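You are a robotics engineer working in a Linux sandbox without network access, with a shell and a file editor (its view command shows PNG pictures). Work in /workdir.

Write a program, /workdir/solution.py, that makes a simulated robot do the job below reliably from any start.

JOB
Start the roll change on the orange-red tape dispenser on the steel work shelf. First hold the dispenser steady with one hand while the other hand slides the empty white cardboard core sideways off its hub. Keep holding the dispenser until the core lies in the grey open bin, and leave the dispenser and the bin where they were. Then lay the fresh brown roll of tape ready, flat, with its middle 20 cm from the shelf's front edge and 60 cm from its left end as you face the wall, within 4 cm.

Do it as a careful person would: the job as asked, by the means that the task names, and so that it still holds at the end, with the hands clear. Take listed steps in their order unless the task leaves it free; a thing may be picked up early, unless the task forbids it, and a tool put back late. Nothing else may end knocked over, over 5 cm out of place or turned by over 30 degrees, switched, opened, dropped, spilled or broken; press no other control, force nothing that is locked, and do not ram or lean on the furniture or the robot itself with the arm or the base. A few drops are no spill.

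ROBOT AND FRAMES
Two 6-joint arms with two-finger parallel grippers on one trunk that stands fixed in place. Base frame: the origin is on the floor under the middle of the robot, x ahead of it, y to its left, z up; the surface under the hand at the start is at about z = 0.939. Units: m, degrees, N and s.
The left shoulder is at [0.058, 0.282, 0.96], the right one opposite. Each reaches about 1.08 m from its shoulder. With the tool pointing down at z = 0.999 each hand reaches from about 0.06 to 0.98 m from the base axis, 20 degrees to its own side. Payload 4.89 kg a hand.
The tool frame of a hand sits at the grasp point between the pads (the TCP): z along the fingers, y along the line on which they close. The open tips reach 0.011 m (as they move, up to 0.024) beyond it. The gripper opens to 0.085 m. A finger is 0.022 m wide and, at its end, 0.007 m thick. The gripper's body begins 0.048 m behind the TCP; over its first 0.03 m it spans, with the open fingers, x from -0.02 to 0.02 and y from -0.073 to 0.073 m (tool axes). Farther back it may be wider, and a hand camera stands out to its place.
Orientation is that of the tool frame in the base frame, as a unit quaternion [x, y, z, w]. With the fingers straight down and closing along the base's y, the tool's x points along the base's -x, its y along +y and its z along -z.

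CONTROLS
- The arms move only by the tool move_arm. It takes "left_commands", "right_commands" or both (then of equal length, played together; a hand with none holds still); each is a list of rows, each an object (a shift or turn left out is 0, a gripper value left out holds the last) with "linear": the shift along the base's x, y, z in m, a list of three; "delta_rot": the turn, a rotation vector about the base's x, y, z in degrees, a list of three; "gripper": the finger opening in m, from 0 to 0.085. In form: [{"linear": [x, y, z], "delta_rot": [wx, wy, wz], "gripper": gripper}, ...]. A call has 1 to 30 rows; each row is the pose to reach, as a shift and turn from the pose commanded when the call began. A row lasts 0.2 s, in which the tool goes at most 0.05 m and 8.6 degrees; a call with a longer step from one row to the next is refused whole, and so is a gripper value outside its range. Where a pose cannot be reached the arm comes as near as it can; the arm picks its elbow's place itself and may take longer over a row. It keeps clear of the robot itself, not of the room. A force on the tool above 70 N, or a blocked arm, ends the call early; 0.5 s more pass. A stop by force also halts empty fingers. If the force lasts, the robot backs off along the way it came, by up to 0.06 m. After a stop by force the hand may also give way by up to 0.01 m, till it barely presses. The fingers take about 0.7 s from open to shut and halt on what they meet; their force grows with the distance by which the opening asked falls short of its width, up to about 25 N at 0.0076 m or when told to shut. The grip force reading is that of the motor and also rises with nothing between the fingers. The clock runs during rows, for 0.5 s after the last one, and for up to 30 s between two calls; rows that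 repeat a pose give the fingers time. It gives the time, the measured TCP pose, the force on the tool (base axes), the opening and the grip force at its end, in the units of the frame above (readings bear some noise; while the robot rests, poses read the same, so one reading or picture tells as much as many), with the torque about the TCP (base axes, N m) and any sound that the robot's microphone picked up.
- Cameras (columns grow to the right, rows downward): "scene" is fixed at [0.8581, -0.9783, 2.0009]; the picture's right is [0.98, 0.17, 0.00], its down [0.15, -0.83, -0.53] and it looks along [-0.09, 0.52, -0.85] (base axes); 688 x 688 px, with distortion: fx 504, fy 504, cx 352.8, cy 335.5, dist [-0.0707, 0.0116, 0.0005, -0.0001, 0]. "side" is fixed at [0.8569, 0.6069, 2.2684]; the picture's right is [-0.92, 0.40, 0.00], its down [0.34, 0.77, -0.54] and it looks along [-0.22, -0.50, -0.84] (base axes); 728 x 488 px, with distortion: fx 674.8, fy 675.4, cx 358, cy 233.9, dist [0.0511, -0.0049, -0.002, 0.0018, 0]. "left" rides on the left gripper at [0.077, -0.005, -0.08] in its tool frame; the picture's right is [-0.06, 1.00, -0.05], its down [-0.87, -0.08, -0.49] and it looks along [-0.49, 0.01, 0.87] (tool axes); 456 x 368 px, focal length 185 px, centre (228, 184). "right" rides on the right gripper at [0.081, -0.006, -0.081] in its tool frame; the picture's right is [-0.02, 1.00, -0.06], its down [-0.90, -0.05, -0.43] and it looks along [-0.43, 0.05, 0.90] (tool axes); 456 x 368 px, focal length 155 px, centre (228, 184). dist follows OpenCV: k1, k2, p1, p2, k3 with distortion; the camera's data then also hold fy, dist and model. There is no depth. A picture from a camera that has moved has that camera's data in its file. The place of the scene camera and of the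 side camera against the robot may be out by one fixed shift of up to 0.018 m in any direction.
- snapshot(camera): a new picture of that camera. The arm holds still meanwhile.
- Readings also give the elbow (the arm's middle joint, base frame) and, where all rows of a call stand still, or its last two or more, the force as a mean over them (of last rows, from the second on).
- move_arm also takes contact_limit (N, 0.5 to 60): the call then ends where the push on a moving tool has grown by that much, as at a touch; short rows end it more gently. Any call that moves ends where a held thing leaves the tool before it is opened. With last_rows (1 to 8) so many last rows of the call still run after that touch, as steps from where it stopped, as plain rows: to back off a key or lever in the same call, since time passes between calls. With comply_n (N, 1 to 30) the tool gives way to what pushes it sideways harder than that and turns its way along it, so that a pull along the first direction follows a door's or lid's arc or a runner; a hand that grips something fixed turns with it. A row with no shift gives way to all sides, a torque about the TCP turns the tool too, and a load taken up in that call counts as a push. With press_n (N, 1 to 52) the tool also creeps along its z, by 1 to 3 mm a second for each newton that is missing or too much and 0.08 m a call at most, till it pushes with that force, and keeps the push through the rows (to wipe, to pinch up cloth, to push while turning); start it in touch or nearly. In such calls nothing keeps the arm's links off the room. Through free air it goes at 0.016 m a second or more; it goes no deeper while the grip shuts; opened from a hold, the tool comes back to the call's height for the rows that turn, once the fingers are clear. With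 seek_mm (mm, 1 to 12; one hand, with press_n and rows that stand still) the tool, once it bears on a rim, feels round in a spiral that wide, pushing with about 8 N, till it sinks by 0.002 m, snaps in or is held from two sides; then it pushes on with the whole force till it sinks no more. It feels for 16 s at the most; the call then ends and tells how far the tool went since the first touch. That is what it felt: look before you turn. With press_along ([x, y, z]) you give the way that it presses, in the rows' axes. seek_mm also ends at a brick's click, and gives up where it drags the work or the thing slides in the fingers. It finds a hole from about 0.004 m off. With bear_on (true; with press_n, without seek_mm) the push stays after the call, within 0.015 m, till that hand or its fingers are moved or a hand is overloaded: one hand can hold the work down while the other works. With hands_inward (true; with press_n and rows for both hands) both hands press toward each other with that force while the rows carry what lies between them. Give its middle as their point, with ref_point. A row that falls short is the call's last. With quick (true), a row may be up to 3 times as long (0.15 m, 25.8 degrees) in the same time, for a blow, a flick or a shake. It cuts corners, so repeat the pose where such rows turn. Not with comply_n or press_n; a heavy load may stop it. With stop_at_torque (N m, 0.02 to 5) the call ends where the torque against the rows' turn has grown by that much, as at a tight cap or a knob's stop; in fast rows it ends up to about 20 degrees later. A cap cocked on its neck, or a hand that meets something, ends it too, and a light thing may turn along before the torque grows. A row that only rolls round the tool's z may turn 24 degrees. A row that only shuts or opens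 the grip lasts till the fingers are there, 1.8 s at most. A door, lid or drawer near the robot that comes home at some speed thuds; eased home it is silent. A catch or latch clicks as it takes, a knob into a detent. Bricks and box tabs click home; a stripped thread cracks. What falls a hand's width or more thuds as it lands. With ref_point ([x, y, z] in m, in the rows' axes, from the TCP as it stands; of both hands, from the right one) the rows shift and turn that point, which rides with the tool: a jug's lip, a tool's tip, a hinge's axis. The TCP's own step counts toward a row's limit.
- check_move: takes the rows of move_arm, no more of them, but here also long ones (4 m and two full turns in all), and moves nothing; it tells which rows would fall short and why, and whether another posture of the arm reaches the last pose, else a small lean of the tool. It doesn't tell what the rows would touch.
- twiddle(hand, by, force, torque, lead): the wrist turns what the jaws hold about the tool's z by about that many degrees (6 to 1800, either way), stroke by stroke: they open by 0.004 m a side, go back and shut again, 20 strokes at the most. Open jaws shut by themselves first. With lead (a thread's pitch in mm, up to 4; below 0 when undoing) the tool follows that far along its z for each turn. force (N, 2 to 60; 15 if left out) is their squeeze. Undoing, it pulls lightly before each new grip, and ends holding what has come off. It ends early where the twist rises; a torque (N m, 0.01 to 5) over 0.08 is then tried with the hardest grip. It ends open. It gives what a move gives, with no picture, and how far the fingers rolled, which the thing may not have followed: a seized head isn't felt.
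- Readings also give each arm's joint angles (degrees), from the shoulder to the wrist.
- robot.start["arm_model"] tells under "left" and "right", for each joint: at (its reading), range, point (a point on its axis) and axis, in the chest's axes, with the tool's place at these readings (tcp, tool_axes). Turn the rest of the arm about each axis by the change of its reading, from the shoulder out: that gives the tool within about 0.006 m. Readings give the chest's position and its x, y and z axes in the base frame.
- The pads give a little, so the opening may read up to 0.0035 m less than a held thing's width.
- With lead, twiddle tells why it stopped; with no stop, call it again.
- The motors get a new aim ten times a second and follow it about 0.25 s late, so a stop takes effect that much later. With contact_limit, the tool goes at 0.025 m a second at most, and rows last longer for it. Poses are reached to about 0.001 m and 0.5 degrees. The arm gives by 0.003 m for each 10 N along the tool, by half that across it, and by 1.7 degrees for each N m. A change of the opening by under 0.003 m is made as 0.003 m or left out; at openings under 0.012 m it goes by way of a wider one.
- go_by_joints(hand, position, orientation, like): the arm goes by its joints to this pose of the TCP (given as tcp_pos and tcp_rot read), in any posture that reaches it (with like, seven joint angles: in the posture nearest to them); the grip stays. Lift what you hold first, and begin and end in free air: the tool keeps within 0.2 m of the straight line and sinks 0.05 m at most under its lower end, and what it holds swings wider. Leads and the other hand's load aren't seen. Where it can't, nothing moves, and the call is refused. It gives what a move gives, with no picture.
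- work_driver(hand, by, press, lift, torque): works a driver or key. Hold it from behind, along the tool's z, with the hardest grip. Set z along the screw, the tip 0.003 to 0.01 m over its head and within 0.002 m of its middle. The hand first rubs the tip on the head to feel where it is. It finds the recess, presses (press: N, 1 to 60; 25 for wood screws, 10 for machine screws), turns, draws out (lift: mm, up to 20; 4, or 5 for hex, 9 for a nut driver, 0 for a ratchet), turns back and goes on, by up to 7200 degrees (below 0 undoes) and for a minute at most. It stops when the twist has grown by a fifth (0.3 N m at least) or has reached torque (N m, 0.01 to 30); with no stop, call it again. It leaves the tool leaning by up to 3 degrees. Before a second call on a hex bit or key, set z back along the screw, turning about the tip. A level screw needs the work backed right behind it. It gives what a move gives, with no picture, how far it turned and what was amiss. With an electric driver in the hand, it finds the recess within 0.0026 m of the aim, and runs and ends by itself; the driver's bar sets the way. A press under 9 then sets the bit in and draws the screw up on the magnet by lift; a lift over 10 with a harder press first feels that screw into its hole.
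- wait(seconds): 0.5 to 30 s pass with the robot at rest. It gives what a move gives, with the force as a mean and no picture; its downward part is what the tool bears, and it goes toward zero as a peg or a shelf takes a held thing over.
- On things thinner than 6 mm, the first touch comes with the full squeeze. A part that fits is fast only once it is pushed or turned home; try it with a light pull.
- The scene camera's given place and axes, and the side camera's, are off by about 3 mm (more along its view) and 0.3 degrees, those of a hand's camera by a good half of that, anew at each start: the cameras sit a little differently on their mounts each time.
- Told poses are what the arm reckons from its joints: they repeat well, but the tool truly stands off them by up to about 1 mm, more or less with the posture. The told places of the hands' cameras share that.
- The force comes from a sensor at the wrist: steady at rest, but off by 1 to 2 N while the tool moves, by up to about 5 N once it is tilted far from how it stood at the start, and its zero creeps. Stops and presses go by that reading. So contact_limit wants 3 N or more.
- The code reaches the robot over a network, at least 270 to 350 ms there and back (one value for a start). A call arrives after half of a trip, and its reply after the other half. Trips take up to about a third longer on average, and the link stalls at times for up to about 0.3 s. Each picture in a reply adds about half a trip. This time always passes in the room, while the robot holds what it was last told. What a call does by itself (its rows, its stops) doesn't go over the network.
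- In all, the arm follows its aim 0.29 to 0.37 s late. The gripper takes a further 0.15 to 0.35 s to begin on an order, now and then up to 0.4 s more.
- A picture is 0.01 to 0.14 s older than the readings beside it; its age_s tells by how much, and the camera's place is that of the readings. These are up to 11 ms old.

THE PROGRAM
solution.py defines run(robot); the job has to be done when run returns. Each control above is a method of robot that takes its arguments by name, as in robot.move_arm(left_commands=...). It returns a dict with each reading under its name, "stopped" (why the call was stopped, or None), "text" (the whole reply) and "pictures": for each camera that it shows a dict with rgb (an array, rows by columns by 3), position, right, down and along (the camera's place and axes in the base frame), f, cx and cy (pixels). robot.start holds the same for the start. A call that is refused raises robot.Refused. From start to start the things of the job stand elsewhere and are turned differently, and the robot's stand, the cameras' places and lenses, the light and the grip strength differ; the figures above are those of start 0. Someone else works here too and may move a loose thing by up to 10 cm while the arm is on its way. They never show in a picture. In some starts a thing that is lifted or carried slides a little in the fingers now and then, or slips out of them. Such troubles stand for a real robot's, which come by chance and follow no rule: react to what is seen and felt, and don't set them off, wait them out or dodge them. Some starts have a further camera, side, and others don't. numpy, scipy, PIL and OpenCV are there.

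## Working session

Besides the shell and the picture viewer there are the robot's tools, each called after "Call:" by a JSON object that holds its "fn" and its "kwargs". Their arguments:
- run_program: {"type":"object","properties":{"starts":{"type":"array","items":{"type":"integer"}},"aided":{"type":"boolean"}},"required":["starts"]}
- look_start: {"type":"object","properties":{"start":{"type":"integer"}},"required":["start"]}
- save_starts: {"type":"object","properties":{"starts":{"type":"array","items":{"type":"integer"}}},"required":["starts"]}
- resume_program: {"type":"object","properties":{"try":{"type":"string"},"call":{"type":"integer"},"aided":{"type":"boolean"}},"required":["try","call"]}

Start 0 reads:
time_s: 0.0
left_tcp_pos: [0.4857, 0.28, 1.2435]
left_tcp_rot: [0.0, 1.0, 0.0, 0.0]
left_ft_force: [0.0, 0.0, 0.0]
left_ft_torque: [0.0, 0.0, 0.0]
left_grip_width: 0.0851
left_grip_force: 0.1
left_joint angles: [0.8, -6.8, 0.0, 81.5, 74.7, 90.0, 0.8]
left_elbow: [0.0099, 0.414, 1.3822]
right_tcp_pos: [0.5417, -0.1448, 1.1662]
right_tcp_rot: [0.0, 1.0, 0.0, 0.0]
right_ft_force: [0.0, 0.0, 0.0]
right_ft_torque: [0.0, 0.0, 0.0]
right_grip_width: 0.0851
right_grip_force: 0.1
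right_joint angles: [15.8, 6.4, 0.0, 79.8, 86.2, 90.0, 15.8]
right_elbow: [0.104, -0.3999, 1.3819]
chest position: [-0.0001, 0.0, 0.9599]
chest axes: [[1.0, -0.0002, 0.0], [0.0002, 1.0, 0.0], [0.0, 0.0, 1.0]]
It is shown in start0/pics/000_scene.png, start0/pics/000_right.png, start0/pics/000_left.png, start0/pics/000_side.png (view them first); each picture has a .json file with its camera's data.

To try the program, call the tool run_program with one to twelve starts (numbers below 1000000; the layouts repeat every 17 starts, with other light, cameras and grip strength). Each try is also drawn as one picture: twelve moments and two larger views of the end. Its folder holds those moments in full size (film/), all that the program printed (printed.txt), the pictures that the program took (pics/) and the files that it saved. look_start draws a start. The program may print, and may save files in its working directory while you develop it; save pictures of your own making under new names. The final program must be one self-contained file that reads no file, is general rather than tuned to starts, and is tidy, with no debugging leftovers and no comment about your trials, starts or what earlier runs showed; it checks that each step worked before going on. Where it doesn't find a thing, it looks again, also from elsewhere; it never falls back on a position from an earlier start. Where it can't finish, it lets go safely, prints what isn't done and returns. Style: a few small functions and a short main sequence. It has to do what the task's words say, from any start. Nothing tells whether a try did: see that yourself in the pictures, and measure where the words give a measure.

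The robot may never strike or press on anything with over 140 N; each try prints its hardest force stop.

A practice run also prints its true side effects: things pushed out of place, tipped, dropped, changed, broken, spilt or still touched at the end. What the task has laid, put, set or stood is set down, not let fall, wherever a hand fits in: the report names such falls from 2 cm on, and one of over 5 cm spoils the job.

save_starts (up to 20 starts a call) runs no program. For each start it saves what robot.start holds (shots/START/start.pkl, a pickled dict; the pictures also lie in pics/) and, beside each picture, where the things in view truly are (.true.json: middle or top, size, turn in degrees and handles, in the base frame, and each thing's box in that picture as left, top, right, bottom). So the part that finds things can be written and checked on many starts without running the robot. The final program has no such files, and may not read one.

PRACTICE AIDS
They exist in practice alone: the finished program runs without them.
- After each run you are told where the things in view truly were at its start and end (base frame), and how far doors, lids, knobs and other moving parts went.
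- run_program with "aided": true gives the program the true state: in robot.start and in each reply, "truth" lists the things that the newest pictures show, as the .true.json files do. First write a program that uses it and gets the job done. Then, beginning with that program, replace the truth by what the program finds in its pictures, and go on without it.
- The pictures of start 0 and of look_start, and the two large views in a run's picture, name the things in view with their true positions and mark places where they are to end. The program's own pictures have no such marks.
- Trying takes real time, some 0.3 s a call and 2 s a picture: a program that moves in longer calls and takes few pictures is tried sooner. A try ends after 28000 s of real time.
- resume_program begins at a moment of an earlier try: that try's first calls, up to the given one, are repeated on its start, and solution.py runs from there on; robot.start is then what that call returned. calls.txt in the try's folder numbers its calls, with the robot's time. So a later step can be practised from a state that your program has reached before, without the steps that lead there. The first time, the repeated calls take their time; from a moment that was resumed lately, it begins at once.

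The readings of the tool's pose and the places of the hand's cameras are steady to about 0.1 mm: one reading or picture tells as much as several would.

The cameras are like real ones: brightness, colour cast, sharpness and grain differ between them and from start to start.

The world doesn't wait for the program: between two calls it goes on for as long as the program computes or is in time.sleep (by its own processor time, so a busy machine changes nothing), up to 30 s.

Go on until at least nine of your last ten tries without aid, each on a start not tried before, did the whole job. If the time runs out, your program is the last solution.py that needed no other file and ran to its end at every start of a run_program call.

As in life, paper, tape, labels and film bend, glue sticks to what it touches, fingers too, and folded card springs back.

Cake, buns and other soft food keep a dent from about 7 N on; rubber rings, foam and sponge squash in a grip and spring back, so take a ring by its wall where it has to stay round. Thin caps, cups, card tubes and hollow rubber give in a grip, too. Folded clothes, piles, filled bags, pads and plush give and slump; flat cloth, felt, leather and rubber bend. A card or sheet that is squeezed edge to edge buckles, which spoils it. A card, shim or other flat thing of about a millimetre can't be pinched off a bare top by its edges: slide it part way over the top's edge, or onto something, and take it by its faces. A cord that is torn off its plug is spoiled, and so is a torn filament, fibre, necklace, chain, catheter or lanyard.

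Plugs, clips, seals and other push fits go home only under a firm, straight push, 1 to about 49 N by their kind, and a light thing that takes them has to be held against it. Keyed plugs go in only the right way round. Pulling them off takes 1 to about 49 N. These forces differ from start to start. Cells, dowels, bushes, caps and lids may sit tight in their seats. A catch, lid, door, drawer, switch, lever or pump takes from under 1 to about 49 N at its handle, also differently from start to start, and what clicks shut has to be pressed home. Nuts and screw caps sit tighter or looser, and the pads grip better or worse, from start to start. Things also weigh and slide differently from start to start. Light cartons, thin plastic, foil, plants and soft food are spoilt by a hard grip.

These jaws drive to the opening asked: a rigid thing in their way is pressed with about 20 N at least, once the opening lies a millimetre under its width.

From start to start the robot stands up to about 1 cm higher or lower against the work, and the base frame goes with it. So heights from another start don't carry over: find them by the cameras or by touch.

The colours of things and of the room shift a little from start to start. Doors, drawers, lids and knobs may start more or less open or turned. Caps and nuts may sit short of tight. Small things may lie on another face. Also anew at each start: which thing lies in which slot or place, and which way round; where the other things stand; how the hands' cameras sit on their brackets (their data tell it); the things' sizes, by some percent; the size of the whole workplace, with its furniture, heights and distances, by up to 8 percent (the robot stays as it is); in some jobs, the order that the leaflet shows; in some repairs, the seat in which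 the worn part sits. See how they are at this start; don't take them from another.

```bash
cd /workdir; ls -laR . | head -50; cat start0/pics/*.json; nproc; free -g; python3 -c "import cv2,scipy,numpy;print(cv2.__version__,scipy.__version__,numpy.__version__)"
```

```text
.:
total 16
drwxr-xr-x  4 agent agent 4096 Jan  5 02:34 .
drwxr-xr-x 22 root  root  4096 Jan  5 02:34 ..
drwxr-xr-x  2 agent agent 4096 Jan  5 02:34 pics
drwxr-xr-x  3 agent agent 4096 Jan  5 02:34 start0

./pics:
total 8
drwxr-xr-x 2 agent agent 4096 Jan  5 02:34 .
drwxr-xr-x 4 agent agent 4096 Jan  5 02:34 ..

./start0:
total 12
drwxr-xr-x 3 agent agent 4096 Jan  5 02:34 .
drwxr-xr-x 4 agent agent 4096 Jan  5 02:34 ..
drwxr-xr-x 2 agent agent 4096 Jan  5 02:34 pics

./start0/pics:
total 1540
drwxr-xr-x 2 agent agent   4096 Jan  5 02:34 .
drwxr-xr-x 3 agent agent   4096 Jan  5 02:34 ..
-rw-r--r-- 1 agent agent    196 Jan  1  1970 000_left.json
-rw-r--r-- 1 agent agent 242413 Jan  1  1970 000_left.png
-rw-r--r-- 1 agent agent    195 Jan  1  1970 000_right.json
-rw-r--r-- 1 agent agent 221916 Jan  1  1970 000_right.png
-rw-r--r-- 1 agent agent    276 Jan  1  1970 000_scene.json
-rw-r--r-- 1 agent agent 620259 Jan  1  1970 000_scene.png
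-rw-r--r-- 1 agent agent    276 Jan  1  1970 000_side.json
-rw-r--r-- 1 agent agent 458361 Jan  1  1970 000_side.png
{"position": [0.4088, 0.2746, 1.3231], "right": [0.0626, 0.9967, 0.0504], "down": [0.8698, -0.0792, 0.487], "along": [0.4894, 0.0133, -0.872], "f": 184.8, "cx": 228.0, "cy": 184.0, "age_s": 0.136}{"position": [0.46, -0.151, 1.2475], "right": [0.0246, 0.9977, 0.0628], "down": [0.9037, -0.049, 0.4253], "along": [0.4275, 0.0463, -0.9028], "f": 154.9, "cx": 228.0, "cy": 184.0, "age_s": 0.134}{"position": [0.8581, -0.9783, 2.0009], "right": [0.985, 0.1725, 0.0], "down": [0.1462, -0.8349, -0.5307], "along": [-0.0915, 0.5227, -0.8476], "f": 504.0, "cx": 352.8, "cy": 335.5, "fy": 504.0, "dist": [-0.0707, 0.0116, 0.0005, -0.0001, 0], "model": "radial", "age_s": 0.138}{"position": [0.8569, 0.6069, 2.2684], "right": [-0.9167, 0.3995, 0.0], "down": [0.3359, 0.7707, -0.5415], "along": [-0.2164, -0.4964, -0.8407], "f": 674.8, "cx": 358.0, "cy": 233.9, "fy": 675.4, "dist": [0.0511, -0.0049, -0.002, 0.0018, 0], "model": "radial", "age_s": 0.114}2
               total        used        free      shared  buff/cache   available
Mem:               3           0           3           0           0           3
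Swap:              0           0           0
4.12.0 1.16.1 2.3.5
```

View /workdir/start0/pics/000_scene.png

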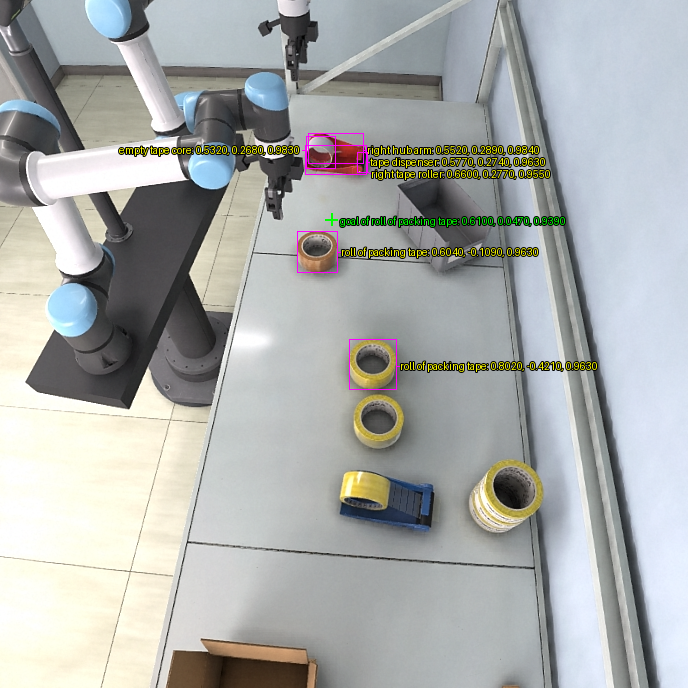

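View /workdir/start0/pics/000_side.png

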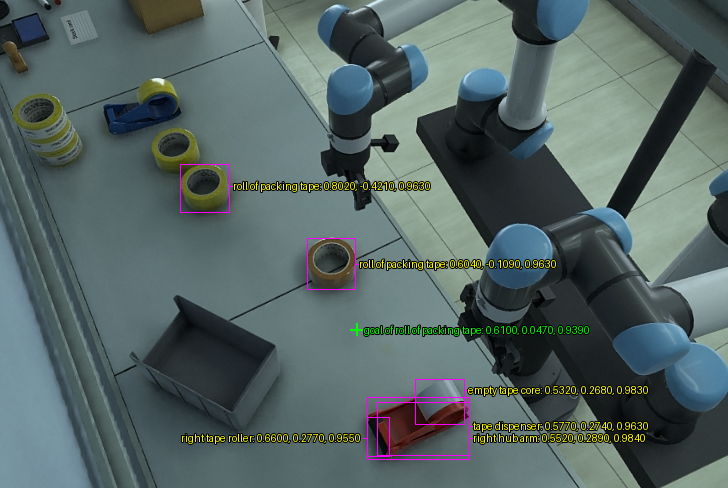

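View /workdir/start0/pics/000_left.png

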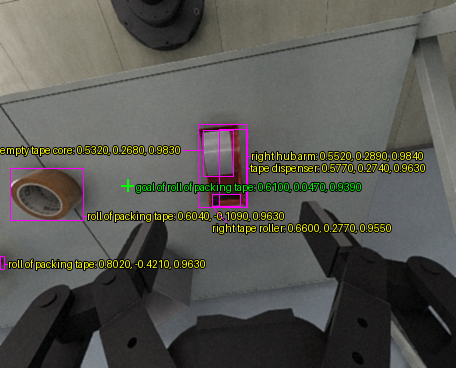

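View /workdir/start0/pics/000_right.png

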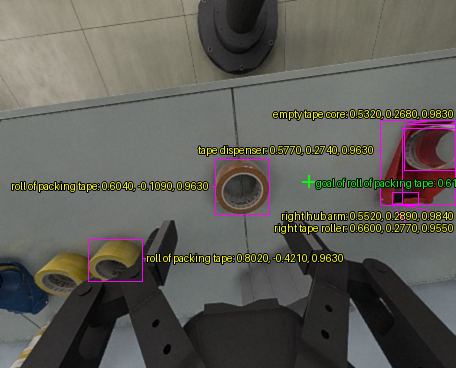

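Call:
{"fn": "save_starts", "kwargs": {"starts": [0,1,2,3,4,5,6,7,8,9,10,11,12,13,14,15,16]}}

```text
shots/0: start.pkl, pics/000_scene.true.json, pics/000_right.true.json, pics/000_left.true.json, pics/000_side.true.json
shots/1: start.pkl, pics/000_scene.true.json, pics/000_right.true.json, pics/000_left.true.json, pics/000_side.true.json
shots/2: start.pkl, pics/000_scene.true.json, pics/000_right.true.json, pics/000_left.true.json, pics/000_side.true.json
shots/3: start.pkl, pics/000_scene.true.json, pics/000_right.true.json, pics/000_left.true.json, pics/000_side.true.json
shots/4: start.pkl, pics/000_scene.true.json, pics/000_right.true.json, pics/000_left.true.json, pics/000_side.true.json
shots/5: start.pkl, pics/000_scene.true.json, pics/000_right.true.json, pics/000_left.true.json, pics/000_side.true.json
shots/6: start.pkl, pics/000_scene.true.json, pics/000_right.true.json, pics/000_left.true.json, pics/000_side.true.json
shots/7: start.pkl, pics/000_scene.true.json, pics/000_right.true.json, pics/000_left.true.json, pics/000_side.true.json
shots/8: start.pkl, pics/000_scene.true.json, pics/000_right.true.json, pics/000_left.true.json, pics/000_side.true.json
shots/9: start.pkl, pics/000_scene.true.json, pics/000_right.true.json, pics/000_left.true.json, pics/000_side.true.json
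shots/10: start.pkl, pics/000_scene.true.json, pics/000_right.true.json, pics/000_left.true.json, pics/000_side.true.json
shots/11: start.pkl, pics/000_scene.true.json, pics/000_right.true.json, pics/000_left.true.json, pics/000_side.true.json
shots/12: start.pkl, pics/000_scene.true.json, pics/000_right.true.json, pics/000_left.true.json, pics/000_side.true.json
shots/13: start.pkl, pics/000_scene.true.json, pics/000_right.true.json, pics/000_left.true.json, pics/000_side.true.json
shots/14: start.pkl, pics/000_scene.true.json, pics/000_right.true.json, pics/000_left.true.json, pics/000_side.true.json
shots/15: start.pkl, pics/000_scene.true.json, pics/000_right.true.json, pics/000_left.true.json, pics/000_side.true.json
shots/16: start.pkl, pics/000_scene.true.json, pics/000_right.true.json, pics/000_left.true.json, pics/000_side.true.json
```

```bash
cd /workdir; ls -R shots/0; cat shots/0/pics/000_scene.true.json; echo; python3 -c "
import pickle
s=pickle.load(open('shots/0/start.pkl','rb'))
for k,v in s.items():
    if k=='pictures':
        for c,p in v.items(): print(c,{a:(b if a!='rgb' else b.shape) for a,b in p.items()})
    else: print(k,':',v)
"
```

```text
shots/0:
pics
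start.pkl

shots/0/pics:
000_left.json
000_left.png
000_left.true.json
000_right.json
000_right.png
000_right.true.json
000_scene.json
000_scene.png
000_scene.true.json
000_side.json
000_side.png
000_side.true.json
{"time_s": 0.0, "things": [{"name": "tape dispenser", "centre": [0.577, 0.274, 0.963], "size": [0.086, 0.181, 0.048], "yaw": -88.0, "tilt": 0, "foot_top_z": [0.939, 0.987], "box": [305, 145, 366, 174]}, {"name": "empty tape core", "centre": [0.532, 0.268, 0.983], "size": [0.082, 0.082, 0.048], "yaw": 2.0, "tilt": 90, "foot_top_z": [0.931, 1.036], "box": [306, 136, 335, 168]}, {"name": "core bin", "top": [0.917, 0.027, 0.943], "size": [0.136, 0.221], "yaw": 38.0}, {"name": "roll of packing tape", "centre": [0.604, -0.109, 0.963], "size": [0.106, 0.106, 0.048], "yaw": -69.0, "tilt": 0, "foot_top_z": [0.939, 0.987], "box": [297, 231, 337, 272]}, {"name": "front work shelf", "top": [0.569, -0.39, 0.939], "size": [1.12, 0.24], "yaw": -84.0}, {"name": "right hub arm", "centre": [0.552, 0.289, 0.984], "handles": [[0.531, 0.306, 1.023]], "moves": "turns", "axis": [-0.04, 1.0, 0.0], "pivot": [0.655, 0.308, 0.977], "now": -0.0, "shut_open": [0.0, 42.0], "box": [308, 133, 363, 163]}, {"name": "right tape roller", "centre": [0.66, 0.277, 0.955], "moves": "turns", "axis": [0.04, -1.0, 0.0], "pivot": [0.66, 0.277, 0.955], "now": 0.0, "shut_open": [0.0, 360.0], "box": [357, 152, 367, 172]}, {"name": "roll of packing tape", "centre": [0.802, -0.421, 0.963], "size": [0.106, 0.106, 0.048], "yaw": 116.0, "tilt": 0, "foot_top_z": [0.939, 0.987], "box": [349, 339, 396, 389]}]}
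stopped : None
text : time_s: 0.0
left_tcp_pos: [0.4857, 0.28, 1.2435]
left_tcp_rot: [0.0, 1.0, 0.0, 0.0]
left_ft_force: [0.0, 0.0, 0.0]
left_ft_torque: [0.0, 0.0, 0.0]
left_grip_width: 0.0851
left_grip_force: 0.1
left_joint angles: [0.8, -6.8, 0.0, 81.5, 74.7, 90.0, 0.8]
left_elbow: [0.0099, 0.414, 1.3822]
right_tcp_pos: [0.5417, -0.1448, 1.1662]
right_tcp_rot: [0.0, 1.0, 0.0, 0.0]
right_ft_force: [0.0, 0.0, 0.0]
right_ft_torque: [0.0, 0.0, 0.0]
right_grip_width: 0.0851
right_grip_force: 0.1
right_joint angles: [15.8, 6.4, 0.0, 79.8, 86.2, 90.0, 15.8]
right_elbow: [0.104, -0.3999, 1.3819]
chest position: [-0.0001, 0.0, 0.9599]
chest axes: [[1.0, -0.0002, 0.0], [0.0002, 1.0, 0.0], [0.0, 0.0, 1.0]]
time_s : 0.0
left_tcp_pos : [0.4857, 0.28, 1.2435]
left_tcp_rot : [0.0, 1.0, 0.0, 0.0]
left_ft_force : [0.0, 0.0, 0.0]
left_ft_torque : [0.0, 0.0, 0.0]
left_grip_width : 0.0851
left_grip_force : 0.1
left_joint angles : [0.8, -6.8, 0.0, 81.5, 74.7, 90.0, 0.8]
left_elbow : [0.0099, 0.414, 1.3822]
right_tcp_pos : [0.5417, -0.1448, 1.1662]
right_tcp_rot : [0.0, 1.0, 0.0, 0.0]
right_ft_force : [0.0, 0.0, 0.0]
right_ft_torque : [0.0, 0.0, 0.0]
right_grip_width : 0.0851
right_grip_force : 0.1
right_joint angles : [15.8, 6.4, 0.0, 79.8, 86.2, 90.0, 15.8]
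right_elbow : [0.104, -0.3999, 1.3819]
chest position : [-0.0001, 0.0, 0.9599]
chest axes : [[1.0, -0.0002, 0.0], [0.0002, 1.0, 0.0], [0.0, 0.0, 1.0]]
scene {'position': array([ 0.8581, -0.9783,  2.0009]), 'right': array([0.985 , 0.1725, 0.    ]), 'down': array([ 0.1462, -0.8349, -0.5307]), 'along': array([-0.0915,  0.5227, -0.8476]), 'f': 504.0, 'cx': 352.8, 'cy': 335.5, 'fy': 504.0, 'dist': array([-0.0707,  0.0116,  0.0005, -0.0001,  0.    ]), 'model': 'radial', 'age_s': 0.138, 'rgb': (688, 688, 3)}
right {'position': array([ 0.46  , -0.151 ,  1.2475]), 'right': array([0.0246, 0.9977, 0.0628]), 'down': array([ 0.9037, -0.049 ,  0.4253]), 'along': array([ 0.4275,  0.0463, -0.9028]), 'f': 154.9, 'cx': 228.0, 'cy': 184.0, 'age_s': 0.134, 'rgb': (368, 456, 3)}
left {'position': array([0.4088, 0.2746, 1.3231]), 'right': array([0.0626, 0.9967, 0.0504]), 'down': array([ 0.8698, -0.0792,  0.487 ]), 'along': array([ 0.4894,  0.0133, -0.872 ]), 'f': 184.8, 'cx': 228.0, 'cy': 184.0, 'age_s': 0.136, 'rgb': (368, 456, 3)}
side {'position': array([0.8569, 0.6069, 2.2684]), 'right': array([-0.9167,  0.3995,  0.    ]), 'down': array([ 0.3359,  0.7707, -0.5415]), 'along': array([-0.2164, -0.4964, -0.8407]), 'f': 674.8, 'cx': 358.0, 'cy': 233.9, 'fy': 675.4, 'dist': array([ 0.0511, -0.0049, -0.002 ,  0.0018,  0.    ]), 'model': 'radial', 'age_s': 0.114, 'rgb': (488, 728, 3)}
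arm_model : {'left': {'at': [0.79, -6.81, 0.0, 81.5, 74.67, 89.97, 0.78], 'range': [[-170.0, 170.0], [-95.0, 112.0], [0.0, 0.0], [2.0, 164.0], [-66.0, 273.0], [-170.0, 170.0], [-175.0, 175.0]], 'point': [[0.06, 0.42, 0.0], [0.0581, 0.282, 0.0], [0.0581, 0.282, 0.0], [0.0095, 0.4137, 0.422], [0.3875, 0.4085, 0.5255], [0.3858, 0.2815, 0.5255], [0.4858, 0.2801, 0.4255]], 'axis': [[0.0, 0.0, -1.0], [0.0138, 0.9999, 0.0], [0.0, 0.0, 0.0], [0.0138, 0.9999, 0.0], [-0.0138, -0.9999, 0.0], [0.9999, -0.0138, -0.0002], [0.0002, 0.0005, 1.0]], 'slides': [False, False, False, False, False, False, False], 'tcp': [0.4857, 0.28, 0.2835], 'tool_axes': [[-1.0, 0.0002, 0.0002], [0.0002, 1.0, -0.0005], [-0.0002, -0.0005, -1.0]]}, 'right': {'at': [15.8, 6.41, 0.0, 79.79, 86.17, 90.0, 15.79], 'range': [[-170.0, 170.0], [-95.0, 112.0], [0.0, 0.0], [2.0, 164.0], [-66.0, 273.0], [-170.0, 170.0], [-175.0, 175.0]], 'point': [[0.06, -0.42, 0.0], [0.0224, -0.2872, 0.0], [0.0224, -0.2872, 0.0], [0.1037, -0.4003, 0.4223], [0.4801, -0.2939, 0.4483], [0.4455, -0.1716, 0.4483], [0.5417, -0.1444, 0.3482]], 'axis': [[0.0, 0.0, 1.0], [-0.2723, 0.9622, 0.0], [0.0, 0.0, 0.0], [-0.2723, 0.9622, 0.0], [0.2723, -0.9622, 0.0], [-0.9622, -0.2723, 0.0006], [-0.0006, -0.0002, -1.0]], 'slides': [False, False, False, False, False, False, False], 'tcp': [0.5416, -0.1445, 0.2062], 'tool_axes': [[-1.0, -0.0001, 0.0006], [-0.0001, 1.0, -0.0002], [-0.0006, -0.0002, -1.0]]}}
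```

```bash
cd /workdir; mkdir -p v; cat > mont.py <<'E'
import cv2,numpy as np
def mont(ims,cols,w=None):
    if w: ims=[cv2.resize(i,(w,int(i.shape[0]*w/i.shape[1])),interpolation=cv2.INTER_AREA if w<i.shape[1] else cv2.INTER_CUBIC) for i in ims]
    H=max(i.shape[0] for i in ims);W=max(i.shape[1] for i in ims)
    rows=(len(ims)+cols-1)//cols
    o=np.zeros((rows*H,cols*W,3),np.uint8)
    for k,i in enumerate(ims): o[k//cols*H:k//cols*H+i.shape[0],k%cols*W:k%cols*W+i.shape[1]]=i
    return o
def lab(i,t):
    i=i.copy();cv2.putText(i,str(t),(5,22),0,0.7,(0,0,255),2);return i
E
python3 -c "
from mont import *
ims=[lab(cv2.imread(f'shots/{i}/pics/000_scene.png'),i) for i in range(17)]
print([i.shape for i in ims])
cv2.imwrite('v/a.png',mont(ims[:9],3,600));cv2.imwrite('v/b.png',mont(ims[9:],3,600))
"
```

```text
[(688, 688, 3), (688, 688, 3), (688, 688, 3), (688, 688, 3), (688, 688, 3), (688, 688, 3), (688, 688, 3), (688, 688, 3), (688, 688, 3), (688, 688, 3), (688, 688, 3), (688, 688, 3), (688, 688, 3), (688, 688, 3), (688, 688, 3), (688, 688, 3), (688, 688, 3)]
```

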